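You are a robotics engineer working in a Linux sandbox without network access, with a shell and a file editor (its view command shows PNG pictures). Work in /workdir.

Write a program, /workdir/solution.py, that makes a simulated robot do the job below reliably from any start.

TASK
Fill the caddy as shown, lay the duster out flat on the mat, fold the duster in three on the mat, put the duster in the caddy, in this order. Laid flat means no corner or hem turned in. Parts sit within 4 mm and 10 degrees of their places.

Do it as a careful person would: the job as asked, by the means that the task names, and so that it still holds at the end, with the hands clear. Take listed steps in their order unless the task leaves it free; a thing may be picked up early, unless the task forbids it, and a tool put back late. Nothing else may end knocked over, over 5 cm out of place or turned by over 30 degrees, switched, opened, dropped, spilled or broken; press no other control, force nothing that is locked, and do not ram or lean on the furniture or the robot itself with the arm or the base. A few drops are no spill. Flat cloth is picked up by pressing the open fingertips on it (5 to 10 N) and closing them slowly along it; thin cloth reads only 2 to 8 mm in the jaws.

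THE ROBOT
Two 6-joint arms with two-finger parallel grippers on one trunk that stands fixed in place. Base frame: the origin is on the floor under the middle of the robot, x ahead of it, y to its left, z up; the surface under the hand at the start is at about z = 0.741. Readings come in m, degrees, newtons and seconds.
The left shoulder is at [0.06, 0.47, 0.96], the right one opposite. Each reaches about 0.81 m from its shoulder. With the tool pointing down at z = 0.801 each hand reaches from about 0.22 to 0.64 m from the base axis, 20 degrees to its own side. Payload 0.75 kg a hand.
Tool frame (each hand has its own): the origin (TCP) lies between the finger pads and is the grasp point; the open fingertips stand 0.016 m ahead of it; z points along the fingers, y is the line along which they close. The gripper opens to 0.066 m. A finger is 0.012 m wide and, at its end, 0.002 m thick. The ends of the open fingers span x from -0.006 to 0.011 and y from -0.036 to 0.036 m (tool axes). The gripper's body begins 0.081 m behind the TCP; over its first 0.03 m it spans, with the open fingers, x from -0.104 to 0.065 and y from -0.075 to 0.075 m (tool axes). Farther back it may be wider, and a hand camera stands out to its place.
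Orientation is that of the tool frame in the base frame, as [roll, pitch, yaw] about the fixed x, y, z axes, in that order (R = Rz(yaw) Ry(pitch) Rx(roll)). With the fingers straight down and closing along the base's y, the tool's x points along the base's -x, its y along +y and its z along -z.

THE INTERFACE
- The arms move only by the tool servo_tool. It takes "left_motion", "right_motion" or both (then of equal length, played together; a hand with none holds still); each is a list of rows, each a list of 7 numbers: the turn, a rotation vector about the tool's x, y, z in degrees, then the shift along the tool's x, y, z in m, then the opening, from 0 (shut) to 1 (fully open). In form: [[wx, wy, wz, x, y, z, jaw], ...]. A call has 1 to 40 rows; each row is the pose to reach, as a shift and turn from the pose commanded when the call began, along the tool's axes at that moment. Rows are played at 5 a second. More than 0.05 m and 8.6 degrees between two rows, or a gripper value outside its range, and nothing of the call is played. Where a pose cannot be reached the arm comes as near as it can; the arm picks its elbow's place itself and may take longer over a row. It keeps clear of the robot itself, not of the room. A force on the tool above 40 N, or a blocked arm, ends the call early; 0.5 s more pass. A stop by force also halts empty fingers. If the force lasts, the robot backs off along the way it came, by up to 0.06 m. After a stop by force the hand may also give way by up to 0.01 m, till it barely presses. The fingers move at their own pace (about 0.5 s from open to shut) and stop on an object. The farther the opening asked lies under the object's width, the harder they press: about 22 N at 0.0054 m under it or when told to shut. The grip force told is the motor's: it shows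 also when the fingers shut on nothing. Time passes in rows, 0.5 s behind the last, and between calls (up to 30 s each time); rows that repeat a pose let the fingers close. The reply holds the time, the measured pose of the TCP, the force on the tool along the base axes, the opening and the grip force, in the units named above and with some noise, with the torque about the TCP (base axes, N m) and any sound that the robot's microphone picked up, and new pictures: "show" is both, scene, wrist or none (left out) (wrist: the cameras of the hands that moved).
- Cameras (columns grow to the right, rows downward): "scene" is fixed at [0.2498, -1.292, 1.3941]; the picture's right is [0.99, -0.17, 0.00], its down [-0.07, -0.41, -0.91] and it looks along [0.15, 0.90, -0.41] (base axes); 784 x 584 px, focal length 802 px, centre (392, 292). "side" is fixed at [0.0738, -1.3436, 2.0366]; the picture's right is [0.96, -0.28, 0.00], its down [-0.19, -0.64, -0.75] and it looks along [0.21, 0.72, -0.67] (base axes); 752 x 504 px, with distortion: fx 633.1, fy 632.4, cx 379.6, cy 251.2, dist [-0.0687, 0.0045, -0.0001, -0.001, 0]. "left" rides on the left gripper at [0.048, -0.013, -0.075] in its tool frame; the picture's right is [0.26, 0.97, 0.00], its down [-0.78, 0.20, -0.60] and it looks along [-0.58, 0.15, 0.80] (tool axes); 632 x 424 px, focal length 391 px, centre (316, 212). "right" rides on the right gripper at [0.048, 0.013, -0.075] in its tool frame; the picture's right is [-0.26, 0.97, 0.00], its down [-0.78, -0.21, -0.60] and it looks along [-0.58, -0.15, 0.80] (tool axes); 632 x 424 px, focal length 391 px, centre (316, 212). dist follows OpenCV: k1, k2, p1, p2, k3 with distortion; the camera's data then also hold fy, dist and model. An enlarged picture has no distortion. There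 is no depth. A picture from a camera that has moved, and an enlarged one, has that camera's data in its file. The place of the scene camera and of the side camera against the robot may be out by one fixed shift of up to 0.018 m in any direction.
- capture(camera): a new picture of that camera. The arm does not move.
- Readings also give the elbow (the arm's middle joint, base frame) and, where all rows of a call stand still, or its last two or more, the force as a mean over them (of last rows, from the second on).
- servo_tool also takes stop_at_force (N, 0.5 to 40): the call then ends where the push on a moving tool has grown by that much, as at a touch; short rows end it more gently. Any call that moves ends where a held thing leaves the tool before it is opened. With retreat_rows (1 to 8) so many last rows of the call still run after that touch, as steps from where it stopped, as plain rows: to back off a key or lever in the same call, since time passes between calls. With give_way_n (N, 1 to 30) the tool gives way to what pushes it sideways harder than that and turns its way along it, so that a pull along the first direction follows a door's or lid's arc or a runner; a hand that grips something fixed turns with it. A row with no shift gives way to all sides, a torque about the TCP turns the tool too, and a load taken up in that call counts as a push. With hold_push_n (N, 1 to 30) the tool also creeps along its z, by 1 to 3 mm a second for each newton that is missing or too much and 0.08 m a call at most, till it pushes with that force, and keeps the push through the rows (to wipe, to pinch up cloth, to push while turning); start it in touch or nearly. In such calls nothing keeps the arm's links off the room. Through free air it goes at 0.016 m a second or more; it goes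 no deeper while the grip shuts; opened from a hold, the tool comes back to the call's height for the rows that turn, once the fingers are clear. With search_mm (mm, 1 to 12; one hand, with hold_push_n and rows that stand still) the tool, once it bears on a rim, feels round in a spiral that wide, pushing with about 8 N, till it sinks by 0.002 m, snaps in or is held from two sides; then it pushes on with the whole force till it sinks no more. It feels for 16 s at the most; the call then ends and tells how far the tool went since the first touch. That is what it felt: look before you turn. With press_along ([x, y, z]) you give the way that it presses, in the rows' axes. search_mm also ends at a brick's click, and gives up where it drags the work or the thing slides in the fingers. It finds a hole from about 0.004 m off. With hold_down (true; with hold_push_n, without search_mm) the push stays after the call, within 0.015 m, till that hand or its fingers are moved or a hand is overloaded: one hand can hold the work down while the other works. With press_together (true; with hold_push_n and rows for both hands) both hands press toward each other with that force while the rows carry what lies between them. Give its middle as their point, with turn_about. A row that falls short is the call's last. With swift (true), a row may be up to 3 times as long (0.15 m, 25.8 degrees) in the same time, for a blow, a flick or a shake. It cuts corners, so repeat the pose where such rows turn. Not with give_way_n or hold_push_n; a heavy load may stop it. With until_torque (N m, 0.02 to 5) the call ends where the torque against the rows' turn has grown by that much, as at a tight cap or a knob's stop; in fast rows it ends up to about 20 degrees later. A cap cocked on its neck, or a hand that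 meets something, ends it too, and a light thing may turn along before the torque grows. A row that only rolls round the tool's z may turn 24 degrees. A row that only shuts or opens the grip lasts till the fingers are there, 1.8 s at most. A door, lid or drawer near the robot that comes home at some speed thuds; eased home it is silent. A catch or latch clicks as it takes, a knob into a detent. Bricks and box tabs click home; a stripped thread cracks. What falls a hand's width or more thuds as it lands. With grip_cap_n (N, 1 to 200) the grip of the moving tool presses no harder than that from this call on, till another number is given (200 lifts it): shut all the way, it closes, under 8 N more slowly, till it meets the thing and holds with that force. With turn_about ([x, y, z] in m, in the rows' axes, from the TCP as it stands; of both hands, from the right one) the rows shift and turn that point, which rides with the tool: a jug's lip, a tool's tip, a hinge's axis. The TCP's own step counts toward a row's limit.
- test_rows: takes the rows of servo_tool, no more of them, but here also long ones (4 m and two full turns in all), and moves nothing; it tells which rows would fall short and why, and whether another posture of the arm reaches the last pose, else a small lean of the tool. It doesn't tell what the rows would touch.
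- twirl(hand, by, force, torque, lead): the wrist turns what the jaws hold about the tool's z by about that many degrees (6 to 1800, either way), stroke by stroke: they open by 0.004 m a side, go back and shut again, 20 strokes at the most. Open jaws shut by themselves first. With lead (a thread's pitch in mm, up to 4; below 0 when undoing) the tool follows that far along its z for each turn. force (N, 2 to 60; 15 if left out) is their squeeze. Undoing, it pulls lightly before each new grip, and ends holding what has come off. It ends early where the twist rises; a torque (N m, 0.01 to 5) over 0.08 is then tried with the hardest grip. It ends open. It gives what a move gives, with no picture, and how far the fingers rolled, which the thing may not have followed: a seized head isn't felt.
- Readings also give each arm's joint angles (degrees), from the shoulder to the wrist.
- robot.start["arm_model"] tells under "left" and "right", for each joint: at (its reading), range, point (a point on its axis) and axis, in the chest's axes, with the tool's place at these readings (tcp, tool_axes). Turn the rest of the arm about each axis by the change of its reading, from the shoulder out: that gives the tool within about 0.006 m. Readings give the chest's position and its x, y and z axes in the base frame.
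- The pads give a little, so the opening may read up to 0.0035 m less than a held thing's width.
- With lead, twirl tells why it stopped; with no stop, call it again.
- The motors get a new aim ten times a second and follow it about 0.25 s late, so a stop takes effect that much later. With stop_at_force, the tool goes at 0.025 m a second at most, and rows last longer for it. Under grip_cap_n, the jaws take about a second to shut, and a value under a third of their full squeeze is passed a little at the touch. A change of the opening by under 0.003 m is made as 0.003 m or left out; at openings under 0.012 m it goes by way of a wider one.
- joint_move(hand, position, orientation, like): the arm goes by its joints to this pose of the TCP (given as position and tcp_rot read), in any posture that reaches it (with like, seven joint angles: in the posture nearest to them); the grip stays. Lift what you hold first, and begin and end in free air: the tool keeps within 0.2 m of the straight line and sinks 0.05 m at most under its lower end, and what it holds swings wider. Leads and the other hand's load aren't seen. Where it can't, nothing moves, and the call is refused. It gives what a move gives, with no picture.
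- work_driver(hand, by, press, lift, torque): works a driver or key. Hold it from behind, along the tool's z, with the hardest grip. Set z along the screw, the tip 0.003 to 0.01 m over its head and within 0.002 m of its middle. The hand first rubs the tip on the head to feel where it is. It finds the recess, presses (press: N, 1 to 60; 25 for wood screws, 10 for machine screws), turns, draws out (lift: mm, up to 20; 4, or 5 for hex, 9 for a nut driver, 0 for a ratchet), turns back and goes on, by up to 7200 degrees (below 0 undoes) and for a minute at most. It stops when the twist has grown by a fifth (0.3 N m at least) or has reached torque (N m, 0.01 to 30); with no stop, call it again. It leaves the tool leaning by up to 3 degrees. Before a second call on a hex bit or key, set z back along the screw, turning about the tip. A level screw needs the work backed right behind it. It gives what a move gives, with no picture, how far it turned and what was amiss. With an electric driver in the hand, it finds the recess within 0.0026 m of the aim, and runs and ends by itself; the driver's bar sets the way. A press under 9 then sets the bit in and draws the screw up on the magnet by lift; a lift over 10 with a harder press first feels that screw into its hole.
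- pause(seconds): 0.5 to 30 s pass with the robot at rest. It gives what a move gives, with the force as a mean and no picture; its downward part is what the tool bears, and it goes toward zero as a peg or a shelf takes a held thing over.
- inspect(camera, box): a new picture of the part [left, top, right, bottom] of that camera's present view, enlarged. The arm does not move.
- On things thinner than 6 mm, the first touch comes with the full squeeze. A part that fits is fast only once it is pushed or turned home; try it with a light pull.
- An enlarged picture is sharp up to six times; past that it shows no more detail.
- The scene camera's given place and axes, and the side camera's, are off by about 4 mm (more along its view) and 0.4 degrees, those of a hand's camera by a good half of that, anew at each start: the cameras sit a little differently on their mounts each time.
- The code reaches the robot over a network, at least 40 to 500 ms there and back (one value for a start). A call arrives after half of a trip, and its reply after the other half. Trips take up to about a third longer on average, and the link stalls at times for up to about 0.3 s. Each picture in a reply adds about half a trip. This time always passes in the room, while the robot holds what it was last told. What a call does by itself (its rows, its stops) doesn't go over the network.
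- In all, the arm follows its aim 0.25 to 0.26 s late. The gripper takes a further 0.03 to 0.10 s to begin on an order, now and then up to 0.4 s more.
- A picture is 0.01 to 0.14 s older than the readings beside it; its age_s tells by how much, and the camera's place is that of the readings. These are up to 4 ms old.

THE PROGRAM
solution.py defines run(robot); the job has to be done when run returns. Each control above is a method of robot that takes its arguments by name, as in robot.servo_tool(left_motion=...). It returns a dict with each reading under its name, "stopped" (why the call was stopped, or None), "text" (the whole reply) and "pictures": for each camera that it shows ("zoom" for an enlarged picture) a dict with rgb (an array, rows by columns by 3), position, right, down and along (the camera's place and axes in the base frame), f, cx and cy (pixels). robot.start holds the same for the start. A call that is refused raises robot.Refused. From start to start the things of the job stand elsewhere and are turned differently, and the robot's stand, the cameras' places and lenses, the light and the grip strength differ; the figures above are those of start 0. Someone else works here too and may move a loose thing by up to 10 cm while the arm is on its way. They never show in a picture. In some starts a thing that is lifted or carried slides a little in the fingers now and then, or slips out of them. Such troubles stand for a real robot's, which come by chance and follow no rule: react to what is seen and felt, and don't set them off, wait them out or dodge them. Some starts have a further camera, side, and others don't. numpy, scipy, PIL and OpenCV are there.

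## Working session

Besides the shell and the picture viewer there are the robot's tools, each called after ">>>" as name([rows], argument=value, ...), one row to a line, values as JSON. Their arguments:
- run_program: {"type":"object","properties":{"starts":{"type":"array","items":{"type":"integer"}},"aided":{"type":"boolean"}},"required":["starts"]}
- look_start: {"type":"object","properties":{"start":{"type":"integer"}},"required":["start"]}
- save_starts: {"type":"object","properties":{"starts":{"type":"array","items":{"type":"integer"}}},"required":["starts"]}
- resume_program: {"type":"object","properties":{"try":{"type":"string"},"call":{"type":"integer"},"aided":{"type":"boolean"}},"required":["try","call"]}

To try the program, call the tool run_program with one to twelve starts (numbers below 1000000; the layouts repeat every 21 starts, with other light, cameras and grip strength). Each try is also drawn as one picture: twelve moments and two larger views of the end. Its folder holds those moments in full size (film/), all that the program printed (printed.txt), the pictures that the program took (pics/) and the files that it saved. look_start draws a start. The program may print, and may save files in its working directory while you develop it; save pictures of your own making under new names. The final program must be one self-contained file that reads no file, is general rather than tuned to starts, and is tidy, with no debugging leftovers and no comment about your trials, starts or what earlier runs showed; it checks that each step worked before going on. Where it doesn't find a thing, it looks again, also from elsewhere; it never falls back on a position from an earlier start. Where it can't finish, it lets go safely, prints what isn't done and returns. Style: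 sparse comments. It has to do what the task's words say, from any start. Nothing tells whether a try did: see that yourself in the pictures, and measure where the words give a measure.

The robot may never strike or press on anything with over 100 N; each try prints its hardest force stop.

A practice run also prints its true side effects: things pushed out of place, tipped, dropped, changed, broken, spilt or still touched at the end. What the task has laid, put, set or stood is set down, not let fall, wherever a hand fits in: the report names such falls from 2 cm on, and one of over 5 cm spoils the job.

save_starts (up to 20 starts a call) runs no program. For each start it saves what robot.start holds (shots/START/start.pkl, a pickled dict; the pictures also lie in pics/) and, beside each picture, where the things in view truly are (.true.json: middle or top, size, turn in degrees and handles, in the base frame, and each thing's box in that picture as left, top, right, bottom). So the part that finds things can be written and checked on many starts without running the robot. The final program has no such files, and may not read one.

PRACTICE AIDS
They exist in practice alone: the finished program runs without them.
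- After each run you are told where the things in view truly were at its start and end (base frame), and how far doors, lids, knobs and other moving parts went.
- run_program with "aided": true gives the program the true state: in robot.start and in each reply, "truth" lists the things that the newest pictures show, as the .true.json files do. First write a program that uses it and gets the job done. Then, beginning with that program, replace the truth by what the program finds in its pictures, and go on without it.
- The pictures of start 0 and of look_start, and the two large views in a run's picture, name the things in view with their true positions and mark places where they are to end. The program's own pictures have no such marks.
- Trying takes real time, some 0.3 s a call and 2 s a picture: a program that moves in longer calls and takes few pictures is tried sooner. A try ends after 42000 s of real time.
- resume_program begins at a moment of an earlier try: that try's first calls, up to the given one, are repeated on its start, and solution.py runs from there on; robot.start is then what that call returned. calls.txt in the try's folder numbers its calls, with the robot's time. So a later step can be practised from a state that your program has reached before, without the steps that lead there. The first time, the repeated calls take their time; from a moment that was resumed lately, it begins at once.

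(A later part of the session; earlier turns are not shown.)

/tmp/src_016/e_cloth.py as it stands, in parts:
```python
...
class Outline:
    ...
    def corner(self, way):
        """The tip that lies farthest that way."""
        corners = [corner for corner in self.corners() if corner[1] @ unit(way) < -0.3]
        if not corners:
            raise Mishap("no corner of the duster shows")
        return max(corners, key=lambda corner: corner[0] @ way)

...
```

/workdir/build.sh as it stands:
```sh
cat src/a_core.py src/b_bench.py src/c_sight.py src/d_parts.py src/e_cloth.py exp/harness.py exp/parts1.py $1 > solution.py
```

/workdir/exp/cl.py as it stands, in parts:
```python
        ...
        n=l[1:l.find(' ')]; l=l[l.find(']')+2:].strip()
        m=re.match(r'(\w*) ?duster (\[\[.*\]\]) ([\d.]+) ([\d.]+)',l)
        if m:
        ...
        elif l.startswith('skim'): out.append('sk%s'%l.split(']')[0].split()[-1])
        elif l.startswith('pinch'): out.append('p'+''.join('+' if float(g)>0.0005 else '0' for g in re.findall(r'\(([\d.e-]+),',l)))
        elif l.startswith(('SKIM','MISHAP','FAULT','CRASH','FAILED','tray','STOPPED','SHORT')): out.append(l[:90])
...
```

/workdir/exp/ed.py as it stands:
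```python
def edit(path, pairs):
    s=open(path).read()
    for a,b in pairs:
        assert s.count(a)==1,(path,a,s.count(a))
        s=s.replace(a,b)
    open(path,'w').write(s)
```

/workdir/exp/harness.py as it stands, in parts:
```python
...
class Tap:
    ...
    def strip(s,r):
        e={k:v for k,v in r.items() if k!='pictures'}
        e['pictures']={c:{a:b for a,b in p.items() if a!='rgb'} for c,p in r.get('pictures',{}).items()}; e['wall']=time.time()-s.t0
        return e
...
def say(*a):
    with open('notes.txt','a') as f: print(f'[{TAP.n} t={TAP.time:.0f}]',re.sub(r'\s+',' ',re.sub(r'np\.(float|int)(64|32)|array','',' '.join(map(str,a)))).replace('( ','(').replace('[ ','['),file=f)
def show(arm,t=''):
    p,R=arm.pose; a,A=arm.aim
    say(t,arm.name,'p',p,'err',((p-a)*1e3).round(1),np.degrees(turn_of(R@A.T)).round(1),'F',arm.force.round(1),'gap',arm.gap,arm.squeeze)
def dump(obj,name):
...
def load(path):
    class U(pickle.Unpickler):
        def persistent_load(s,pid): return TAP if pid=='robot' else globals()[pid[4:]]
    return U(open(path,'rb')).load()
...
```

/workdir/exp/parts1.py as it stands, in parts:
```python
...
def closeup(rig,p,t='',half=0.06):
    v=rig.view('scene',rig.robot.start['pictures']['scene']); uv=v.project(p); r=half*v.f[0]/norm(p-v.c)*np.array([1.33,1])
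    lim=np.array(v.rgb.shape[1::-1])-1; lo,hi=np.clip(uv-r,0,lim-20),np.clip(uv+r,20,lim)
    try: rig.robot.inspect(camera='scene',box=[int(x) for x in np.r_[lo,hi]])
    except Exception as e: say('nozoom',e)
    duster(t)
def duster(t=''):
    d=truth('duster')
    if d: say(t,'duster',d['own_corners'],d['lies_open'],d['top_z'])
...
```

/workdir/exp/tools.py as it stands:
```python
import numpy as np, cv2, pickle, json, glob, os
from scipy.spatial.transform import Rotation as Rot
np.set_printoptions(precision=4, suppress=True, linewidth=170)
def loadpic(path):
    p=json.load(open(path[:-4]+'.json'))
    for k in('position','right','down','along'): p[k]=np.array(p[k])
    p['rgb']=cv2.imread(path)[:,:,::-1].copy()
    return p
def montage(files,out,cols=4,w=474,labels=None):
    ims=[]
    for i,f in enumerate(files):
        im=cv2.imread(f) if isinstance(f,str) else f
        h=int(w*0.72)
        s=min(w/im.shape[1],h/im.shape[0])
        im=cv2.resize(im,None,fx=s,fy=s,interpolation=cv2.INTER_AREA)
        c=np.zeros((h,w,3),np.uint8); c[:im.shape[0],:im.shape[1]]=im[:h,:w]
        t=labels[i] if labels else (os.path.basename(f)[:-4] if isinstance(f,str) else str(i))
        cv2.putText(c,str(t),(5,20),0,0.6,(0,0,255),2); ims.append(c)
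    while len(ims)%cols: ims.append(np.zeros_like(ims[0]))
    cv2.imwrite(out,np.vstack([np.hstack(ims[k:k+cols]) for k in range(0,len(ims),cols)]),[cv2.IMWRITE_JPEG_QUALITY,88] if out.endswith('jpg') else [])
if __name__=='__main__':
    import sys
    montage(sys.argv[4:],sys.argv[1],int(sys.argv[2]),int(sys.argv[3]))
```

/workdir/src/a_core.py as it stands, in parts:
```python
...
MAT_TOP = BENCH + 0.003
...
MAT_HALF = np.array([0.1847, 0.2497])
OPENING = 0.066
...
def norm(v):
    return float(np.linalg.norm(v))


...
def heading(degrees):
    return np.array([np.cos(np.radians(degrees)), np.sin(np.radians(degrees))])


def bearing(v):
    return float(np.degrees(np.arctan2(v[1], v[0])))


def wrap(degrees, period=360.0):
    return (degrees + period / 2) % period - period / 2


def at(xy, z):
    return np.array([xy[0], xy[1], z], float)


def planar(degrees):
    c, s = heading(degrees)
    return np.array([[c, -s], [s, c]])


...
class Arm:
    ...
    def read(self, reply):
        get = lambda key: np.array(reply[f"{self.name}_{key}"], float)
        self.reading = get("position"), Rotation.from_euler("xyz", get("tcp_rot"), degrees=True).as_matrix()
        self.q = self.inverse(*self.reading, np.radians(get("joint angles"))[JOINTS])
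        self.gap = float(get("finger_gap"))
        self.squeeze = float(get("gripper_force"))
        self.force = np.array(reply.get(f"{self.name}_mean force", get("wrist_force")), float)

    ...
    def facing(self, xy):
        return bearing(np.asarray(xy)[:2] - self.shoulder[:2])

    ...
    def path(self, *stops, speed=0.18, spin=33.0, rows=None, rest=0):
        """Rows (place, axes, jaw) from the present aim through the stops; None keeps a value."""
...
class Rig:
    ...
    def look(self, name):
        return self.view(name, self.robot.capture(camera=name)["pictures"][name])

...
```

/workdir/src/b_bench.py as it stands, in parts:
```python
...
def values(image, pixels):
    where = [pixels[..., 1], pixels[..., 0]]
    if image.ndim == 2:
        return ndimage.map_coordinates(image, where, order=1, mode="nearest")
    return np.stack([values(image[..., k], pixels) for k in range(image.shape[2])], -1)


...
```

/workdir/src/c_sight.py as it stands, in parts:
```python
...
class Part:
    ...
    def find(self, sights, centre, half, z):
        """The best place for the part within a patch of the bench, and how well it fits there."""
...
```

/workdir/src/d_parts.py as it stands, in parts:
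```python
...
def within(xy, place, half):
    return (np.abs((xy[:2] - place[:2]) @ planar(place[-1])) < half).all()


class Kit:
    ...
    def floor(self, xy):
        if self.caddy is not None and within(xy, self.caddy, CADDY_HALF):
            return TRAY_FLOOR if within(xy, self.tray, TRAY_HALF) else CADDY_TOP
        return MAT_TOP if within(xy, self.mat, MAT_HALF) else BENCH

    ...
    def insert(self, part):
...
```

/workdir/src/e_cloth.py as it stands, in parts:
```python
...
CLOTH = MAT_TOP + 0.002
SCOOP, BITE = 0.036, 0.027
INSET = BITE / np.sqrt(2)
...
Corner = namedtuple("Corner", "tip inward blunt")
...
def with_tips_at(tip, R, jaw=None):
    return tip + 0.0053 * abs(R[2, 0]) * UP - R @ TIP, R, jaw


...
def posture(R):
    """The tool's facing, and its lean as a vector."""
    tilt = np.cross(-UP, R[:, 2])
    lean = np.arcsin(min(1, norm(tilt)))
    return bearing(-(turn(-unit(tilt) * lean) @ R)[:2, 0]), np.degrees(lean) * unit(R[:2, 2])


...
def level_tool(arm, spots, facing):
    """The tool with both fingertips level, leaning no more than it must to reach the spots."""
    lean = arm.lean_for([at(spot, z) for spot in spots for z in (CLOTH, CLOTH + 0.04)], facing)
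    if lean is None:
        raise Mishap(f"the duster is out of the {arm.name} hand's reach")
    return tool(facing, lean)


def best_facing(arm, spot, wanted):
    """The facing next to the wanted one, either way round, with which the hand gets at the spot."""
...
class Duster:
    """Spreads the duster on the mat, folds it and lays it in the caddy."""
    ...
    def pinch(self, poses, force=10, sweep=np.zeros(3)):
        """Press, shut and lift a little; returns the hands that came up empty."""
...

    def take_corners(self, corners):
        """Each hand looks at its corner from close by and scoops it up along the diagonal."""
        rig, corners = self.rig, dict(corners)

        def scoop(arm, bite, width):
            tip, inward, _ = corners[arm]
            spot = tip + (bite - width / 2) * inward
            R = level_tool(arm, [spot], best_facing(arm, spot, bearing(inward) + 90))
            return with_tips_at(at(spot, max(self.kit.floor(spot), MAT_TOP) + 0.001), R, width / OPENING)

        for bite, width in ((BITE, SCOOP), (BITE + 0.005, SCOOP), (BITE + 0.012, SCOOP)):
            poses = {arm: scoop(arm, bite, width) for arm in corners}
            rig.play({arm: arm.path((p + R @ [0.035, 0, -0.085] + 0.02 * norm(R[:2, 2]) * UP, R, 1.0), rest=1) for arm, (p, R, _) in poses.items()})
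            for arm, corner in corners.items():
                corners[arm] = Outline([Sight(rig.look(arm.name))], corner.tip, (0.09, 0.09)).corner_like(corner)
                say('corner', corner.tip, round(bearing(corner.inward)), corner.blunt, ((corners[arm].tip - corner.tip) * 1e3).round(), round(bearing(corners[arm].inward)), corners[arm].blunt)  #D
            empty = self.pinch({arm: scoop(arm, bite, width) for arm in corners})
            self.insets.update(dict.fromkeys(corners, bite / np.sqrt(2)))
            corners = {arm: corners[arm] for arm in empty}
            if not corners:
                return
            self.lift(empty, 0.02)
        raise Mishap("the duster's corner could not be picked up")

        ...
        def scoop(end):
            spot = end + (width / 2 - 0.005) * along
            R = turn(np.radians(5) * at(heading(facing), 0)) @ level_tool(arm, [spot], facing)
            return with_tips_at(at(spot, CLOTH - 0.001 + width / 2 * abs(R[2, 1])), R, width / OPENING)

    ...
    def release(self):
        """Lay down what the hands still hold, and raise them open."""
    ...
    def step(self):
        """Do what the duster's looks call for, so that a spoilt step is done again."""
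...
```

```bash
cd /workdir && for s in 141 142 143 144 145 148 149 150; do echo == $s; grep -E "corner|pinch|MISHAP|duster" runs/022_start$s/notes.txt | cut -c1-150 | sed 's/ t=[0-9]*//' | awk 'NR<=13'; done
```

```text
== 141
[259]  duster [[0.463, 0.431, 0.741], [0.512, 0.21, 0.746], [0.683, 0.261, 0.742], [0.676, 0.43, 0.742]] 0.51 0.786
[261] corner [0.5068 0.2049] 58 False [3. -3.] 60 False
[267] pinch [(0.0014, 33.2)]
[275]  duster [[0.318, 0.143, 0.749], [0.41, -0.112, 0.757], [0.623, 0.012, 0.744], [0.58, 0.224, 0.747]] 0.87 0.776
[277] corner [0.3161 0.1384] -29 False [-3. -2.] -27 False
[278] corner [0.4036 -0.121 ] 74 False [0. 1.] 75 False
[285] pinch [(0.0013, 33.3), (0.0014, 25.1)]
[294]  duster [[0.321, 0.149, 0.748], [0.327, -0.128, 0.754], [0.604, -0.13, 0.744], [0.602, 0.148, 0.746]] 1.0 0.754
[296] corner [0.3186 0.1436] -45 False [-2. -1.] -43 False
[297] corner [0.322 -0.1319] 44 False [-6. 3.] 40 False
[303] pinch [(0.0, 23.5), (0.0013, 33.1)]
[306] corner [0.3171 0.1427] -43 False [-2. -3.] -43 False
[311] pinch [(0.0013, 33.1)]
== 142
[249]  duster [[0.513, 0.531, 0.741], [0.562, 0.31, 0.746], [0.733, 0.361, 0.742], [0.726, 0.53, 0.742]] 0.51 0.786
[251] corner [0.5582 0.3131] 62 False [-1. 0.] 62 False
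[257] pinch [(0.0013, 32.9)]
[265]  duster [[0.344, 0.16, 0.749], [0.413, -0.108, 0.752], [0.603, 0.032, 0.744], [0.616, 0.207, 0.746]] 0.78 0.774
[267] corner [0.3411 0.1598] -32 False [-1. 1.] -30 False
[268] corner [0.4111 -0.1046] 68 False [3. -4.] 72 False
[273] pinch [(0.0015, 21.0), (0.0013, 23.8)]
[282]  duster [[0.379, 0.149, 0.748], [0.37, -0.129, 0.751], [0.645, -0.143, 0.747], [0.659, 0.134, 0.746]] 1.0 0.751
[284] corner [0.3767 0.1484] -45 False [-1. 1.] -44 False
[285] corner [0.3694 -0.1279] 43 False [-1. 1.] 39 False
[290] pinch [(0.0, 20.5), (0.0015, 27.2)]
[293] corner [0.3752 0.1492] -44 False [-11. -7.] -43 False
[298] pinch [(0.0015, 25.6)]
== 143
[225] MISHAP the beeswax tin is not in the hand
[272]  duster [[0.438, 0.409, 0.741], [0.449, 0.142, 0.744], [0.726, 0.147, 0.754], [0.716, 0.425, 0.741]] 1.0 0.754
[274] corner [0.4533 0.1457] 43 False [2. -2.] 45 False
[278] pinch [(0.0015, 14.4)]
[286]  duster [[0.295, 0.14, 0.744], [0.388, -0.116, 0.753], [0.652, -0.029, 0.744], [0.558, 0.233, 0.742]] 1.0 0.753
[288] corner [0.3005 0.1394] -22 False [1. 1.] -23 False
[289] corner [0.3969 -0.1134] 63 False [0. -1.] 66 False
[293] pinch [(0.0015, 21.3), (0.0015, 24.4)]
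[302]  duster [[0.318, 0.129, 0.746], [0.312, -0.144, 0.757], [0.585, -0.164, 0.744], [0.596, 0.114, 0.744]] 1.0 0.757
[304] corner [0.3238 0.1292] -48 False [1. -2.] -48 False
[305] corner [0.3251 -0.1466] 45 True [-10. 9.] 40 True
[314] pinch [(0.0, 19.2), (0.0015, 24.0)]
[317] corner [0.3245 0.1271] -48 False [-2. -6.] -51 False
== 144
[263]  duster [[0.305, 0.04, 0.746], [0.436, 0.066, 0.744], [0.637, 0.163, 0.744], [0.374, 0.26, 0.741]] 0.75 0.771
[266]  duster [[0.305, 0.04, 0.746], [0.436, 0.066, 0.744], [0.637, 0.163, 0.744], [0.374, 0.26, 0.741]] 0.75 0.771
[268] corner [0.3724 0.2574] -59 False [1. -1.] -59 False
[269] corner [0.3027 0.0174] 27 False [-1. 12.] 8 False
[276] pinch [(0.0014, 27.8), (0.0012, 18.9)]
[285]  duster [[0.325, -0.161, 0.753], [0.567, -0.164, 0.751], [0.612, 0.11, 0.744], [0.342, 0.109, 0.744]] 0.92 0.761
[287] corner [0.3361 0.1058] -38 True [4. 2.] -39 True
[288] corner [0.3256 -0.1586] 66 False [0. -2.] 65 False
[295] pinch [(0.0017, 18.1), (0.0007, 27.8)]
[304]  duster [[0.315, -0.128, 0.751], [0.584, -0.129, 0.75], [0.6, 0.152, 0.744], [0.331, 0.145, 0.744]] 1.0 0.756
[306] corner [0.327 0.1445] -42 True [1. -1.] -41 True
[307] corner [0.3138 -0.1238] 57 False [0. -4.] 59 False
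[313] pinch [(0.0017, 27.4), (0.0014, 28.5)]
== 145
[247]  duster [[0.44, 0.455, 0.74], [0.43, 0.176, 0.744], [0.714, 0.167, 0.741], [0.718, 0.447, 0.741]] 1.0 0.746
[249] corner [0.4295 0.1797] 42 False [3. 0.] 43 False
[255] pinch [(0.0012, 25.6)]
[263]  duster [[0.282, 0.133, 0.748], [0.395, -0.116, 0.754], [0.653, -0.011, 0.744], [0.538, 0.245, 0.741]] 1.0 0.754
[265] corner [0.2841 0.1345] -19 False [2. 0.] -18 False
[266] corner [0.3973 -0.1143] 70 False [-1. -1.] 70 False
[270] pinch [(0.0016, 25.3), (0.0016, 26.5)]
[279]  duster [[0.32, 0.15, 0.748], [0.31, -0.127, 0.754], [0.589, -0.148, 0.744], [0.601, 0.133, 0.744]] 1.0 0.754
[281] corner [0.3225 0.1522] -50 False [1. -2.] -47 False
[282] corner [0.3145 -0.1243] 40 False [-4. 0.] 37 False
[289] pinch [(0.0, 14.9), (0.0012, 25.8)]
[292] corner [0.3232 0.1505] -47 False [-6. -11.] -45 False
[297] pinch [(0.0016, 24.7)]
== 148
[167] MISHAP the cork block is not where it was
[273]  duster [[0.413, 0.481, 0.741], [0.462, 0.261, 0.746], [0.633, 0.311, 0.742], [0.626, 0.48, 0.742]] 0.51 0.786
[275]  duster [[0.413, 0.481, 0.741], [0.462, 0.261, 0.746], [0.633, 0.311, 0.742], [0.626, 0.48, 0.742]] 0.51 0.786
[277] corner [0.4668 0.2565] 60 False [-0. 1.] 60 False
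[281] pinch [(0.0014, 32.0)]
[289]  duster [[0.297, 0.145, 0.749], [0.414, -0.105, 0.751], [0.563, 0.073, 0.744], [0.556, 0.24, 0.745]] 0.77 0.772
[291] corner [0.3002 0.1413] -22 False [-1. -0.] -20 False
[292] corner [0.4167 -0.1039] 79 False [-0. -5.] 81 False
[298] pinch [(0.0014, 32.1), (0.0014, 28.2)]
[307]  duster [[0.277, 0.121, 0.753], [0.269, -0.151, 0.752], [0.545, -0.155, 0.748], [0.548, 0.122, 0.746]] 1.0 0.753
[309] corner [0.28 0.1168] -46 False [-2. -1.] -43 False
[310] corner [0.2702 -0.1527] 42 False [-2. 2.] 38 False
[315] pinch [(0.0, 8.5), (0.0014, 32.4)]
== 149
[265]  duster [[0.413, 0.481, 0.741], [0.462, 0.261, 0.746], [0.633, 0.311, 0.742], [0.626, 0.48, 0.742]] 0.51 0.786
[267]  duster [[0.413, 0.481, 0.741], [0.462, 0.261, 0.746], [0.633, 0.311, 0.742], [0.626, 0.48, 0.742]] 0.51 0.786
[269] corner [0.4609 0.2627] 60 False [2. -3.] 61 False
[275] pinch [(0.0014, 33.4)]
[283]  duster [[0.283, 0.136, 0.749], [0.414, -0.107, 0.753], [0.623, -0.003, 0.744], [0.526, 0.259, 0.747]] 0.92 0.769
[285] corner [0.2852 0.1338] -17 False [-1. -1.] -16 False
[286] corner [0.4167 -0.1093] 84 False [1. 1.] 85 False
[292] pinch [(0.0012, 33.4), (0.0012, 27.0)]
[301]  duster [[0.272, 0.154, 0.751], [0.264, -0.121, 0.753], [0.54, -0.13, 0.744], [0.546, 0.149, 0.746]] 1.0 0.753
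[303] corner [0.2739 0.1505] -49 False [-3. -1.] -46 False
[304] corner [0.2655 -0.1198] 41 False [-2. 1.] 38 False
[310] pinch [(0.0016, 24.5), (0.0014, 23.2)]
[321]  duster [[0.445, 0.16, 0.75], [0.451, -0.114, 0.753], [0.534, -0.124, 0.744], [0.52, 0.156, 0.744]] 0.36 0.76
== 150
[261]  duster [[0.413, 0.481, 0.741], [0.462, 0.261, 0.746], [0.633, 0.311, 0.742], [0.626, 0.48, 0.742]] 0.51 0.786
[263]  duster [[0.413, 0.481, 0.741], [0.462, 0.261, 0.746], [0.633, 0.311, 0.742], [0.626, 0.48, 0.742]] 0.51 0.786
[265] corner [0.4606 0.2601] 60 False [2. -1.] 62 False
[270] pinch [(0.0015, 24.9)]
[278]  duster [[0.297, 0.143, 0.749], [0.413, -0.108, 0.751], [0.559, 0.084, 0.744], [0.553, 0.242, 0.746]] 0.78 0.77
[280] corner [0.2983 0.1419] -24 False [-1. -2.] -21 False
[281] corner [0.4125 -0.1088] 80 False [1. 0.] 82 False
[285] pinch [(0.0015, 24.9), (0.0015, 16.7)]
[294]  duster [[0.281, 0.143, 0.748], [0.281, -0.135, 0.752], [0.558, -0.137, 0.75], [0.561, 0.14, 0.746]] 1.0 0.752
[296] corner [0.2819 0.1407] -43 False [-0. -1.] -41 False
[297] corner [0.2808 -0.1346] 44 False [-3. 3.] 39 False
[302] pinch [(0.0015, 17.1), (0.0015, 18.8)]
[313]  duster [[0.456, 0.141, 0.76], [0.446, -0.127, 0.757], [0.539, -0.139, 0.748], [0.531, 0.141, 0.744]] 0.37 0.762
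```

```bash
cd /workdir && cat exp/harness.py | head -120; cat exp/replay.py; ls runs/022_start146 | head -20; cat exp/e16.py
```

```text
import re, pickle, time, os, sys, traceback
np.set_printoptions(precision=4, suppress=True, linewidth=170)
class Tap:
    def __init__(s, robot):
        s._r=robot; s.start=robot.start; s.Refused=robot.Refused; s.log=[]; s.t0=time.time(); s.last=robot.start; s.truth=robot.start.get('truth',[]); s.time=robot.start.get('time',0)
        s.log.append(('start',{},s.strip(robot.start)))
    def strip(s,r):
        e={k:v for k,v in r.items() if k!='pictures'}
        e['pictures']={c:{a:b for a,b in p.items() if a!='rgb'} for c,p in r.get('pictures',{}).items()}; e['wall']=time.time()-s.t0
        return e
    def __getattr__(s,name):
        f=getattr(s._r,name)
        def call(**kw):
            r=f(**kw); s.log.append((name,kw,s.strip(r))); s.truth=r.get('truth',s.truth)
            if 'time' in r: s.last=r; s.time=r['time']
            if r.get('stopped'): say('STOPPED',r['stopped'][:150])
            return r
        return call
    @property
    def n(s): return len(s.log)-1
TAP=None
START=int((os.getcwd().split('start')[-1] or '0').split('_')[0]) if 'start' in os.getcwd() else 0
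def truth(name,key=None):
    for t in TAP.truth:
        if t['name']==name and (key is None or key in t): return t
def say(*a):
    with open('notes.txt','a') as f: print(f'[{TAP.n} t={TAP.time:.0f}]',re.sub(r'\s+',' ',re.sub(r'np\.(float|int)(64|32)|array','',' '.join(map(str,a)))).replace('( ','(').replace('[ ','['),file=f)
def show(arm,t=''):
    p,R=arm.pose; a,A=arm.aim
    say(t,arm.name,'p',p,'err',((p-a)*1e3).round(1),np.degrees(turn_of(R@A.T)).round(1),'F',arm.force.round(1),'gap',arm.gap,arm.squeeze)
def dump(obj,name):
    import io
    class P(pickle.Pickler):
        def persistent_id(s,o):
            if o is TAP: return 'robot'
            if isinstance(o,type) and o.__module__==__name__: return 'cls:'+o.__name__
            return None
        def reducer_override(s,o):
            if type(o).__module__==__name__ and not isinstance(o,type) and hasattr(o,'__dict__') and not callable(o):
                return (object.__new__,(type(o),),o.__dict__)
            return NotImplemented
    with open(f'ck_{name}_{TAP.n}.pkl','wb') as f: P(f).dump(obj)
    say('checkpoint',name)
def load(path):
    class U(pickle.Unpickler):
        def persistent_load(s,pid): return TAP if pid=='robot' else globals()[pid[4:]]
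    return U(open(path,'rb')).load()
def run(robot):
    global TAP
    TAP=Tap(robot)
    try: main(TAP)
    except Exception: say('CRASH',traceback.format_exc()[-900:]); print('crash')
    finally:
        say('end'); pickle.dump(TAP.log,open('log.pkl','wb'))
"""Replay a logged run to the program offline (no motion checks)."""
import pickle,glob,json,cv2,numpy as np,os
class Replay:
    class Refused(Exception): pass
    def __init__(s,d):
        s.d=d; s.log=pickle.load(open(d+'/log.pkl','rb')); s.i=0
        s.files={}
        for f in sorted(glob.glob(d+'/pics/*.png')): s.files.setdefault(f.split('_')[-1][:-4],[]).append(f)
        s.where={}; k={c:0 for c in s.files}
        for i,(n,kw,r) in enumerate(s.log):
            for c in r['pictures']:
                if c in k and k[c]<len(s.files[c]): s.where[i,c]=s.files[c][k[c]]; k[c]+=1
        s.start=s.get(0)
    def get(s,i):
        r=dict(s.log[i][2]); r['pictures']={c:dict(p,rgb=cv2.imread(s.where[i,c])[:,:,::-1].copy()) for c,p in r['pictures'].items()}
        return r
    def __getattr__(s,name):
        if name.startswith('_'): raise AttributeError(name)
        def call(**kw):
            s.i+=1
            assert s.log[s.i][0]==name,(s.i,s.log[s.i][0],name)
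            return s.get(s.i)
        return call
calls.txt
ck_filled_280.pkl
ck_survey_18.pkl
film
film.png
log.pkl
notes.txt
pics
printed.txt
solution.py
def main(robot):
    rig=Rig(robot); kit=Kit(rig,*survey_bench(rig)); D=Duster(rig,kit); dump((rig,kit),'survey')
    V=[(0.003,0.025),(0.0,0.025),(0.006,0.03),(0.002,0.04)]; V=V[START%4:]+V[:START%4]
    D.step()
    for v in V[:3]:
        try:
            o=D.find(); SKIM[:]=v; say('SKIM',v); D.spread(o.near_corners()); D.patch=D.middle,np.array([0.16,0.165])
        except Mishap as e: say('MISHAP',e); D.release()
    D.finish(); print('done')
```

```bash
cd /workdir && cat exp/parts1.py; head -c 600 runs/022_start146/calls.txt; cat exp/rv.py
```

```text
TRUE_NAMES={'oil bottle':'small oil bottle','dark stick':'dark filler stick','pale stick':'pale filler stick','cork block':'cork rubbing block','beeswax tin':'beeswax tin'}
def true_error(part,place,mat):
    t=truth(TRUE_NAMES[part.name]); m=[x for x in TAP.start.get('truth',[]) if x['name']=='mat']
    if t is None or place is None or not m: return ''
    return 'TRUE',((place[:2]-t['centre'][:2]-mat[:2]+m[0]['top'][:2])*1e3).round(),'z',round((place[2]-t['foot_top_z'][0])*1e3),t['foot_top_z'][0],'tilt',t['tilt'],'' if part.round else round(wrap(place[3]-t['yaw'],180),1)
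def closeup(rig,p,t='',half=0.06):
    v=rig.view('scene',rig.robot.start['pictures']['scene']); uv=v.project(p); r=half*v.f[0]/norm(p-v.c)*np.array([1.33,1])
    lim=np.array(v.rgb.shape[1::-1])-1; lo,hi=np.clip(uv-r,0,lim-20),np.clip(uv+r,20,lim)
    try: rig.robot.inspect(camera='scene',box=[int(x) for x in np.r_[lo,hi]])
    except Exception as e: say('nozoom',e)
    duster(t)
def duster(t=''):
    d=truth('duster')
    if d: say(t,'duster',d['own_corners'],d['lies_open'],d['top_z'])
FAULTS={}
def fault(rig,arm,t):
    f=FAULTS.get(t)
    if f and f(rig,arm): del FAULTS[t]; say('FAULT',t)
def plain(robot):
    rig, kit, D = Rig(robot), None, None
    try:
        kit = Kit(rig, *survey_bench(rig))
        dump((rig, kit), 'survey')  #D
        for part in PARTS:
            kit.fit_in(part)
        dump((rig, kit), 'filled')  #D
        D = Duster(rig, kit)
        D.finish()
        print("done")
    except Failed as failure:
        steps = ["fill the caddy", "lay the duster flat", "fold the duster", "put the duster in the caddy"]
        done = {"loose": 1, "flat": 2}.get(D.stage, 3) if D else 0
        print(f"{failure}; not done: {', '.join(steps[done:])}")
        say('FAILED', failure)  #D
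        if kit:
            with suppress(Failed):
                (D or kit).release()
    with suppress(Failed):
        rig.play({arm: arm.path(park(arm)[:2]) for arm in rig.arms})
1 2.6 s servo_tool
2 3.1 s capture
3 3.9 s capture
4 7.3 s servo_tool
5 7.8 s capture
6 8.6 s capture
7 11.4 s servo_tool
8 12.0 s capture
9 12.7 s capture
10 18.0 s servo_tool
11 18.6 s capture
12 19.3 s capture
13 23.3 s servo_tool
14 23.7 s capture
15 24.6 s capture
16 27.1 s servo_tool
17 27.6 s capture
18 28.4 s capture
19 36.2 s servo_tool
20 36.6 s capture
21 38.3 s servo_tool
22 38.7 s capture
23 41.4 s servo_tool
24 42.6 s servo_tool
25 45.1 s servo_tool
26 46.6 s servo_tool
27 49.6 s servo_tool
28 50.1 s capture
29 51.8 s servo_tool
30 53.1 s servo_tool
31 54.9 s servo_tool
32 56.5 s"""Recorded views with the run's calibration."""
import sys,glob,pickle,importlib.util,numpy as np,cv2,os
sys.path.insert(0,'/workdir/exp'); from replay import Replay; from tools import montage
spec=importlib.util.spec_from_file_location('solution','/workdir/solution.py'); M=importlib.util.module_from_spec(spec); sys.modules['solution']=M; spec.loader.exec_module(M)
M.say=lambda *a:None
class T: start={}; truth=[]
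M.TAP=T
class RV:
    def __init__(s,run):
        s.d='/workdir/runs/'+run.replace('_','_start'); s.R=Replay(s.d); o=M.load(glob.glob(s.d+'/ck_survey*')[0]); s.rig,s.kit=o[:2]
        s.gauge=np.r_[s.kit.mat[:2]-[t for l in s.R.log[:19] for t in l[2].get('truth',[]) if t['name']=='mat' and 'top' in t][0]['top'][:2],0] if 'truth' in s.R.log[0][2] else np.zeros(3)
    def shots(s,cam=None): return [k[0] for k in s.R.where if k[0]>18 and (cam is None or k[1]==cam)]
    def view(s,i):
        j=i
        while 'left_position' not in s.R.log[j][2]: j-=1
        for a in s.rig.arms: a.read(s.R.log[j][2])
        (c,p),=s.R.get(i)['pictures'].items()
        return s.rig.view(s.R.log[i][1]['camera'],p)
    def sight(s,i): return M.Sight(s.view(i))
    def truth(s,i,name,key=None):
        for j in range(i,-1,-1):
            for t in s.R.log[j][2].get('truth',[]):
                if t['name']==name and (key is None or key in t): return t
def bgr(v): return np.ascontiguousarray(np.clip(v.rgb,0,255).astype(np.uint8)[:,:,::-1])
def dots(im,v,P,c=(0,0,255),r=1):
    for u in v.project(P): cv2.circle(im,tuple(np.clip(u*8,-1e5,1e5).round().astype(int)),r*8,c,-1,cv2.LINE_AA,3)
```

```bash
cd /workdir && cat > exp/t_pinch.py <<'EOF'
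import sys,re,ast; sys.path.insert(0,'/workdir/exp')
from rv import *
rows=[]
for d in sorted(glob.glob('runs/0*_start*')):
    if int(d[5:8])<int(sys.argv[1]) or not glob.glob(d+'/ck_survey*'): continue
    try:
        log=pickle.load(open(d+'/log.pkl','rb')); rig,kit=M.load(glob.glob(d+'/ck_survey*')[0])[:2]
    except Exception as e: print(d,e); continue
    corners=[]; dus=None
    for l in open(d+'/notes.txt'):
        n=int(l[1:l.find(' ')]); t=l[l.find(']')+2:].strip()
        m=re.match(r'duster (\[\[.*\]\]) ([\d.]+)',t)
        if m: dus=np.array(ast.literal_eval(m[1])); op=float(m[2]); k=0
        m=re.match(r'corner \[(\S+) (\S+) ?\] (\S+) \w+ \[(\S+) (\S+) ?\] (\S+)',t)
        if m: corners.append((np.array([float(m[1]),float(m[2])])+[float(m[4])/1e3,float(m[5])/1e3],float(m[6])))
        if t.startswith('pinch') and corners:
            gaps=[float(g) for g in re.findall(r'\(([\d.e-]+),',t)]; k+=1
            j=n
            while not any(kw[-1][6]==0 and kw[0][6]>0.2 for kw in log[j][1].values() if isinstance(kw,list) and isinstance(kw[0],list)): j-=1
            arms=[a for a in rig.arms if a.name+'_motion' in log[j][1]]
            for a,g,(tip,inw) in zip(arms,gaps,corners[-len(arms):]):
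                out=[]
                for jj in (j-1,j):
                    a.read(log[jj][2]); p,R=a.pose; y=R[:,1]*np.sign(R[:2,1]@M.heading(inw)); tp=p+R@M.TIP
                    out.append((np.degrees(np.arcsin(y[2])),a.force[2],(tp[2]-0.0053*abs(R[2,0])-0.743)*1e3,(tp[:2]-tip)@M.planar(inw)*1e3,M.posture(R)))
                c=dus[np.linalg.norm(dus[:,:2]-tip,axis=1).argmin()]
                if op<0.7 and k>0 and not 0.5<op<0.52: continue
                rows.append((a.name[0],d[5:].replace('start',''),n,k,'+' if g>0.0005 else '0',round((c[2]-.743)*1e3),round((tip[0]-kit.mat[0]+.1847)*1e3),round(M.wrap(out[0][4][0]-a.facing(tip))),round(M.norm(out[0][4][1])),round(out[0][0],1),round(out[1][0],1),round(out[0][1]),round(out[0][2],1),round(out[1][2],1),*out[0][3].round().astype(int).tolist(),*out[1][3].round().astype(int).tolist()))
            corners=[]
pickle.dump(rows,open('/tmp/pinch.pkl','wb'))
print('arm run call try ok cz edge face lean roll(inner high) roll2 F z z2 along aside along2 aside2')
for r in sorted(rows,key=lambda r:(r[0],abs(r[7])>50,r[4],r[9])):
    if r[0]=='l' and abs(r[7])>40 and r[3]==1: print(*r)
for a in 'lr':
  for big in (0,1):
    q=[r for r in rows if r[0]==a and (abs(r[7])>40)==big and r[3]==1]
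    if q: print(a,big,len(q),sum(r[4]=='0' for r in q),'roll',np.mean([r[9] for r in q]).round(1),np.std([r[9] for r in q]).round(1))
EOF
python exp/t_pinch.py 12 2>&1 | tail -130
```

```text
arm run call try ok cz edge face lean roll(inner high) roll2 F z z2 along aside along2 aside2
l 022_149 292 1 + 6 28 -50 0 0.1 0.6 15 2.1 2.0 8 -1 14 -2
l 022_146 334 1 0 -6 -39 -48 0 -0.5 -0.8 12 -1.9 -6.2 8 0 7 1
l 022_140 310 1 0 -12 -50 -42 0 -0.1 -0.5 12 -1.0 -7.8 9 1 8 3
l 022_144 313 1 + 1 25 -80 1 -0.6 0.1 12 1.9 2.0 7 0 10 -2
l 022_150 302 1 + 5 28 -75 1 -0.6 0.3 15 1.3 1.4 5 0 10 -1
l 020_128 70 1 + 8 23 -74 1 -0.5 0.5 16 1.7 1.7 6 0 10 -2
l 020_132 106 1 + 6 26 -76 1 -0.5 0.5 11 -0.2 -0.5 7 0 11 -1
l 022_143 293 1 + 1 -10 -59 1 -0.3 0.5 16 1.3 1.4 7 3 12 0
l 022_147 555 1 + 14 1 -79 0 -0.3 0.5 15 1.4 1.2 8 1 11 1
l 022_148 298 1 + 6 42 -56 0 -0.3 0.5 15 0.3 0.2 8 0 11 0
l 022_151 632 1 + 8 10 -80 0 -0.3 0.4 14 1.1 1.1 7 2 10 2
l 020_127 91 1 + 8 23 -64 1 -0.2 0.4 12 0.1 0.3 7 2 10 1
l 020_128 104 1 + 7 27 -78 0 -0.2 0.7 16 1.6 1.7 7 -1 11 -1
l 020_129 59 1 + 7 16 -85 0 -0.2 0.8 16 1.2 1.0 7 1 12 1
l 020_132 61 1 + 6 24 -72 0 -0.2 0.1 13 -0.4 -0.4 7 1 9 0
l 022_142 273 1 + 6 -12 -72 0 -0.2 0.3 12 0.6 0.4 8 -1 9 -2
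l 020_127 107 1 + 4 26 -75 0 -0.1 0.5 14 0.4 0.5 7 1 10 0
l 022_145 270 1 + 5 -21 -51 0 -0.1 0.2 17 2.9 1.4 8 0 11 -1
l 020_127 72 1 + 10 20 -72 0 0.0 0.7 12 0.2 0.5 9 2 14 1
l 020_128 88 1 + 4 16 -76 0 0.0 0.7 15 1.6 1.7 7 0 11 -2
l 020_132 45 1 + 7 58 -65 0 0.0 0.7 16 -0.3 -0.3 12 -1 14 -2
l 022_141 285 1 + 6 15 -64 0 -0.0 0.7 16 2.0 2.1 9 1 13 0
l 022_149 310 1 + 8 15 -79 0 -0.0 0.6 16 2.3 2.2 8 0 11 -1
l 022_150 285 1 + 6 43 -56 0 -0.0 0.4 14 1.3 1.4 9 1 12 0
l 022_144 295 1 + 1 38 -77 0 0.1 0.8 14 1.8 1.5 10 -1 14 -1
l 020_129 77 1 + 10 29 88 0 0.2 0.7 12 0.8 1.0 11 -1 14 -2
l 022_144 276 1 + -2 71 65 0 0.2 0.4 14 -0.7 -0.6 10 0 12 -2
l 020_129 43 1 + 6 88 -72 0 0.3 0.9 12 0.9 1.2 11 -2 14 -2
l 022_148 315 1 0 10 21 -74 1 -0.7 -0.1 14 0.3 0.1 5 0 8 0
l 020_132 79 1 0 3 24 -76 1 -0.6 -0.1 12 -0.5 -0.7 6 1 8 0
l 022_142 290 1 0 5 23 -88 1 -0.5 0.0 12 0.8 0.5 7 -1 8 -3
l 022_141 303 1 0 5 19 -81 0 -0.4 0.5 16 2.2 2.4 8 -1 12 -1
l 020_127 46 1 0 5 59 -61 0 -0.3 0.0 14 0.8 0.5 7 2 10 1
l 020_128 45 1 0 5 54 -61 0 -0.3 0.2 15 1.7 1.6 7 1 10 0
l 022_151 294 1 0 -4 -32 -51 0 -0.3 -0.5 12 -0.2 -2.1 7 0 7 1
l 022_140 281 1 0 -2 -25 -56 0 -0.2 0.1 17 1.9 -0.8 9 2 10 0
l 020_129 95 1 0 11 26 -57 0 -0.1 0.6 16 1.2 1.4 7 1 10 -2
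l 022_145 289 1 0 5 17 -86 0 -0.1 0.6 16 3.0 3.4 8 -1 11 -1
l 022_143 314 1 0 3 14 -85 0 -0.0 0.6 13 1.3 1.6 8 0 10 -1
l 022_147 285 1 0 0 -23 -55 0 0.0 -0.2 14 1.0 -2.1 8 0 8 0
l 022_146 303 1 0 0 -14 -55 0 0.1 0.5 12 -0.3 -0.2 8 1 10 0
l 0 19 2 roll -0.1 0.2
l 1 41 15 roll -0.2 0.2
r 0 2 0 roll 0.2 0.0
r 1 42 0 roll -0.3 0.3
```

```bash
cd /workdir && ls runs/022_start145/*.pkl runs/022_start142/*.pkl runs/022_start141/*.pkl runs/022_start148/*.pkl runs/022_start143/*.pkl; cat > exp/e18.py <<'EOF'
def resumed(robot,path):
    o=load(path); rig=o[0]; rig.robot=robot
    return o
def main(robot):
    rig,kit,D=resumed(robot,'/workdir/runs/022_start145/ck_flat_279.pkl')
    arm=rig.left
    real=rig.play
    def play(paths,push=None,touch=False):
        p=paths.get(arm)
        if push and p and p[-1][2]==0 and p[0][2]>0.2:
            rig.look('left')
            for k in range(len(p)-1):
                r=real({a:q[k:k+1] for a,q in paths.items()},push=push); rig.look('left'); show(arm,'step'); duster()
            return r
        return real(paths,push,touch)
    rig.play=play
    c=Corner(np.array([0.3225,0.1522]),heading(-50),False)
    D.take_corners({arm:c}); rig.look('left')
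EOF
sh build.sh exp/e18.py
```

```text
runs/022_start141/ck_filled_257.pkl
runs/022_start141/ck_flat_294.pkl
runs/022_start141/ck_folded_319.pkl
runs/022_start141/ck_survey_18.pkl
runs/022_start141/log.pkl
runs/022_start142/ck_filled_247.pkl
runs/022_start142/ck_flat_282.pkl
runs/022_start142/ck_folded_306.pkl
runs/022_start142/ck_survey_18.pkl
runs/022_start142/log.pkl
runs/022_start143/ck_filled_270.pkl
runs/022_start143/ck_flat_302.pkl
runs/022_start143/ck_folded_329.pkl
runs/022_start143/ck_survey_18.pkl
runs/022_start143/log.pkl
runs/022_start145/ck_filled_245.pkl
runs/022_start145/ck_flat_279.pkl
runs/022_start145/ck_folded_305.pkl
runs/022_start145/ck_survey_18.pkl
runs/022_start145/log.pkl
runs/022_start148/ck_filled_271.pkl
runs/022_start148/ck_flat_307.pkl
runs/022_start148/ck_folded_330.pkl
runs/022_start148/ck_survey_18.pkl
runs/022_start148/log.pkl
```

>>> resume_program(try="runs/022_start145", call=279, aided=true)

```text
start 145: the program ran to its end; ended at 387 s after 29 calls; force stops 0; side effects: care cloth is still touched; picture: runs/023_start145/film.png
truly, at the start (base frame, m): caddy middle [0.525, -0.418, 0.755], turned -90.0 degrees; beeswax tin middle [0.372, 0.385, 0.757], turned 88.0 degrees; cork rubbing block middle [0.409, 0.317, 0.758], turned 162.0 degrees; pale filler stick middle [0.292, 0.088, 0.765], turned -67.0 degrees; dark filler stick middle [0.307, 0.228, 0.765], turned 31.0 degrees; small oil bottle middle [0.351, 0.305, 0.781], turned 4.0 degrees; duster middle [0.579, 0.309, 0.741], its own corners [[0.44, 0.455, 0.74], [0.43, 0.176, 0.744], [0.714, 0.167, 0.741], [0.718, 0.447, 0.741]], 100% lying open; mat top [0.49, -0.035, 0.743], turned -90.0 degrees; caddy top [0.525, -0.45, 0.746],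 turned -90.0 degrees
truly, at the end (base frame, m): caddy middle [0.52, -0.426, 0.755], turned -89.0 degrees; beeswax tin middle [0.399, -0.359, 0.771], turned -13.0 degrees; cork rubbing block middle [0.467, -0.358, 0.772], turned 90.0 degrees; pale filler stick middle [0.523, -0.357, 0.779], turned -135.0 degrees; dark filler stick middle [0.573, -0.357, 0.779], turned -42.0 degrees; small oil bottle middle [0.637, -0.356, 0.795], turned -80.0 degrees; duster middle [0.437, 0.021, 0.744], its own corners [[0.323, 0.144, 0.767], [0.287, -0.1, 0.753], [0.567, -0.125, 0.744], [0.578, 0.155, 0.744]], 100% lying open; mat top [0.49, -0.035, 0.743], turned -90.0 degrees; caddy top [0.52, -0.458, 0.746], turned -89.0 degrees
```

```bash
cd /workdir; cut -c1-150 runs/023_start145/notes.txt; ls runs/023_start145/pics; python - <<'EOF'
import sys,glob,cv2; sys.path.insert(0,'exp')
from tools import montage
fs=sorted(glob.glob('runs/023_start145/pics/*left.png'))
print(len(fs))
fs=fs[-14:]
montage([cv2.imread(f)[130:424,150:520] for f in fs],'/tmp/m.png',5,320,[f.split('/')[-1] for f in fs])
EOF
```

```text
[2 t=365] corner [0.3225 0.1522] -50 False [1. -1.] -48 False
[8 t=370] step left p [0.328 0.1419 0.7622] err [1. 0.1 2.2] [-0.2 -0.5 0.3] F [-1.7 3.8 14.4] gap 0.0242 0.6
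[8 t=370]  duster [[0.32, 0.149, 0.743], [0.309, -0.126, 0.754], [0.588, -0.147, 0.744], [0.6, 0.134, 0.744]] 1.0 0.754
[10 t=372] step left p [0.3279 0.1419 0.7622] err [0.9 0.1 2.2] [0.1 -0.3 0.3] F [-4.2 7. 14.3] gap 0.0156 0.0
[10 t=372]  duster [[0.323, 0.146, 0.744], [0.305, -0.122, 0.754], [0.584, -0.142, 0.744], [0.596, 0.138, 0.744]] 1.0 0.754
[12 t=373] step left p [0.3284 0.1409 0.7623] err [1.4 -0.9 2.3] [-0. -0.5 0.1] F [-2.7 4.1 13.6] gap 0.0 18.9
[12 t=373]  duster [[0.328, 0.141, 0.743], [0.298, -0.111, 0.754], [0.577, -0.137, 0.744], [0.589, 0.144, 0.744]] 1.0 0.754
[13 t=374] pinch [(0.0, 19.2)]
[16 t=376] corner [0.3236 0.1508] -48 False [-5. 4.] -45 False
[23 t=383] step left p [0.3258 0.1404 0.762 ] err [-0.1 -1.7 2. ] [-0.5 -0.4 -0. ] F [-0.4 0.5 14. ] gap 0.0261 0.2
[23 t=383]  duster [[0.32, 0.151, 0.75], [0.298, -0.111, 0.754], [0.577, -0.137, 0.744], [0.589, 0.144, 0.744]] 1.0 0.754
[25 t=384] step left p [0.3266 0.1401 0.762 ] err [0.7 -2. 2. ] [-0.5 -0.6 -0. ] F [1.1 -1. 11.4] gap 0.0148 1.9
[25 t=384]  duster [[0.327, 0.144, 0.755], [0.296, -0.11, 0.754], [0.575, -0.133, 0.744], [0.587, 0.147, 0.744]] 1.0 0.755
[27 t=385] step left p [0.3267 0.14 0.7621] err [0.8 -2.1 2.1] [-0.4 -0.5 -0.1] F [-1.4 1.9 11.5] gap 0.0016 23.9
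[27 t=385]  duster [[0.327, 0.14, 0.759], [0.288, -0.101, 0.753], [0.568, -0.126, 0.744], [0.578, 0.155, 0.744]] 1.0 0.759
[28 t=387] pinch [(0.0016, 22.5)]
[29 t=387] end
319_right.json
319_right.png
321_left.json
321_left.png
325_left.json
325_left.png
327_left.json
327_left.png
329_left.json
329_left.png
331_left.json
331_left.png
335_left.json
335_left.png
341_left.json
341_left.png
343_left.json
343_left.png
345_left.json
345_left.png
347_left.json
347_left.png
349_left.json
349_left.png
11
```

View /tmp/m.png

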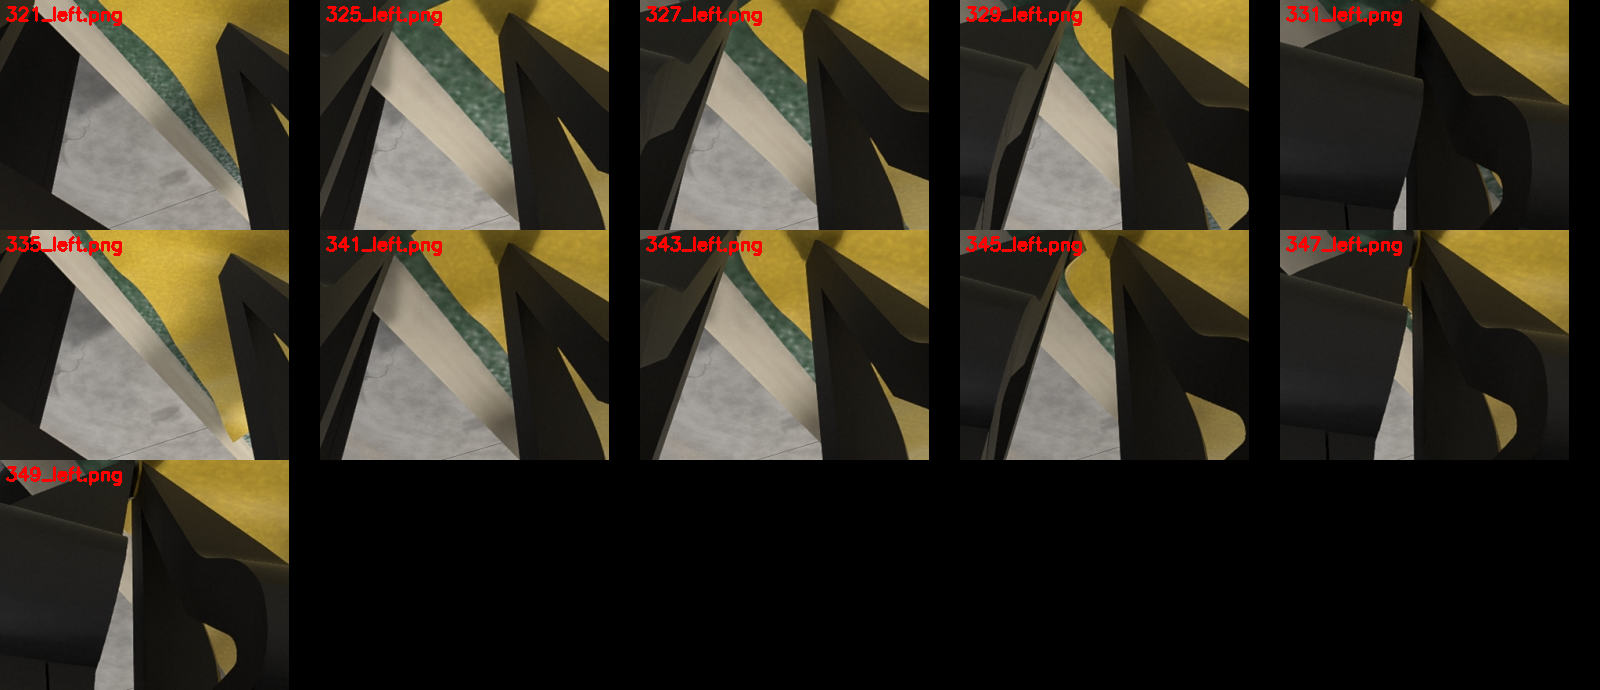

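```bash
cd /workdir && cp -r src src_bak_022 && python - <<'EOF'
import sys; sys.path.insert(0,'exp')
from ed import edit
edit('src/e_cloth.py',[
('''        def scoop(arm, bite, width):
            tip, inward, _ = corners[arm]
            spot = tip + (bite - width / 2) * inward
            R = level_tool(arm, [spot], best_facing(arm, spot, bearing(inward) + 90))
            return with_tips_at(at(spot, max(self.kit.floor(spot), MAT_TOP) + 0.001), R, width / OPENING)

        for bite, width in ((BITE, SCOOP), (BITE + 0.005, SCOOP), (BITE + 0.012, SCOOP)):
            poses = {arm: scoop(arm, bite, width) for arm in corners}
''','''        def scoop(arm, bite):
            tip, inward, _ = corners[arm]
            bite = self.bite_at(corners[arm], bite)
            spot, self.insets[arm] = tip + (bite - SCOOP / 2) * inward, bite / np.sqrt(2)
            R = level_tool(arm, [spot], best_facing(arm, spot, bearing(inward) + 90))
            return with_tips_at(at(spot, max(self.kit.floor(spot), MAT_TOP) + 0.001), R, SCOOP / OPENING)

        for bite in (BITE, BITE + 0.005, PLEAT, PLEAT + 0.01):
            poses = {arm: scoop(arm, bite) for arm in corners}
'''),
('''            empty = self.pinch({arm: scoop(arm, bite, width) for arm in corners})
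            self.insets.update(dict.fromkeys(corners, bite / np.sqrt(2)))
''','''            empty = self.pinch({arm: scoop(arm, bite) for arm in corners})
            say('bites', [round(self.insets[arm] * 1414) for arm in corners])  #D
'''),
('''    def take_corners(self, corners):''','''    def bite_at(self, corner, bite):
        """How far in from the tip to grip: where the corner is off the mat, far enough for both fingertips to bear on it."""
        level = lambda bite: len({within(corner.tip + along * corner.inward, self.mat, MAT_HALF - margin)
                                  for along, margin in product((bite - SCOOP, bite), (0.004, -0.004))}) == 1
        on_bench = lambda bite: (corner.tip + (bite - SCOOP) * corner.inward)[0] > self.mat[0] - MAT_HALF[0]
        return next((bite for bite in np.r_[bite, np.arange(max(bite, PLEAT), 0.11, 0.004)] if level(bite) and on_bench(bite)), bite)

    def take_corners(self, corners):'''),
('SCOOP, BITE = 0.036, 0.027','SCOOP, BITE, PLEAT = 0.036, 0.027, 0.046'),
])
EOF
cat > exp/e19.py <<'EOF'
def main(robot):
    rig,kit=load('/workdir/runs/022_start146/ck_filled_280.pkl'); rig.robot=robot
    D=Duster(rig,kit)
    for _ in range(5):
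        try: D.step()
        except Mishap as e: say('MISHAP',e); D.release()
        closeup(rig,at(D.middle,0.745),'view',0.16)
        if D.stage=='folded': break
EOF
sh build.sh exp/e19.py
```

```text
(no output)
```

>>> resume_program(try="runs/022_start146", call=280, aided=true)

```text
start 146: the program ran to its end; ended at 486 s after 14 calls; force stops 0; side effects: none; picture: runs/024_start146/film.png
truly, at the start (base frame, m): caddy middle [0.496, -0.414, 0.755], turned -91.0 degrees; beeswax tin middle [0.309, 0.28, 0.757], turned -20.0 degrees; cork rubbing block middle [0.439, 0.361, 0.759], turned -8.0 degrees; pale filler stick middle [0.359, 0.349, 0.765], turned 167.0 degrees; dark filler stick middle [0.442, 0.309, 0.766], turned -122.0 degrees; small oil bottle middle [0.406, 0.236, 0.781], turned -40.0 degrees; duster middle [0.575, 0.289, 0.741], its own corners [[0.43, 0.431, 0.741], [0.43, 0.157, 0.744], [0.712, 0.149, 0.741], [0.712, 0.429, 0.741]], 100% lying open; mat top [0.49, -0.035, 0.743], turned -90.0 degrees; caddy top [0.496, -0.446, 0.746], turned -91.0 degrees
truly, at the end (base frame, m): caddy middle [0.492, -0.42, 0.755], turned -90.0 degrees; beeswax tin middle [0.372, -0.353, 0.771], turned -114.0 degrees; cork rubbing block middle [0.44, -0.352, 0.772], turned -91.0 degrees; pale filler stick middle [0.497, -0.352, 0.779], turned 72.0 degrees; dark filler stick middle [0.546, -0.352, 0.779], turned 173.0 degrees; small oil bottle middle [0.611, -0.352, 0.795], turned -122.0 degrees; duster middle [0.468, 0.064, 0.743], its own corners [[0.276, 0.13, 0.741], [0.396, -0.114, 0.75], [0.651, 0.0, 0.744], [0.529, 0.251, 0.741]], 100% lying open; mat top [0.49, -0.035, 0.743], turned -90.0 degrees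; caddy top [0.492, -0.452, 0.746], turned -90.0 degrees; forked post middle [0.38, -0.611, 0.75], turned 0.0 degrees; model slat middle [0.548, -0.55, 0.745], turned 0.0 degrees; model leg middle [0.36, -0.717, 0.768], turned -93.0 degrees; crest rail middle [0.548, -0.606, 0.747], turned 0.0 degrees
crash
```

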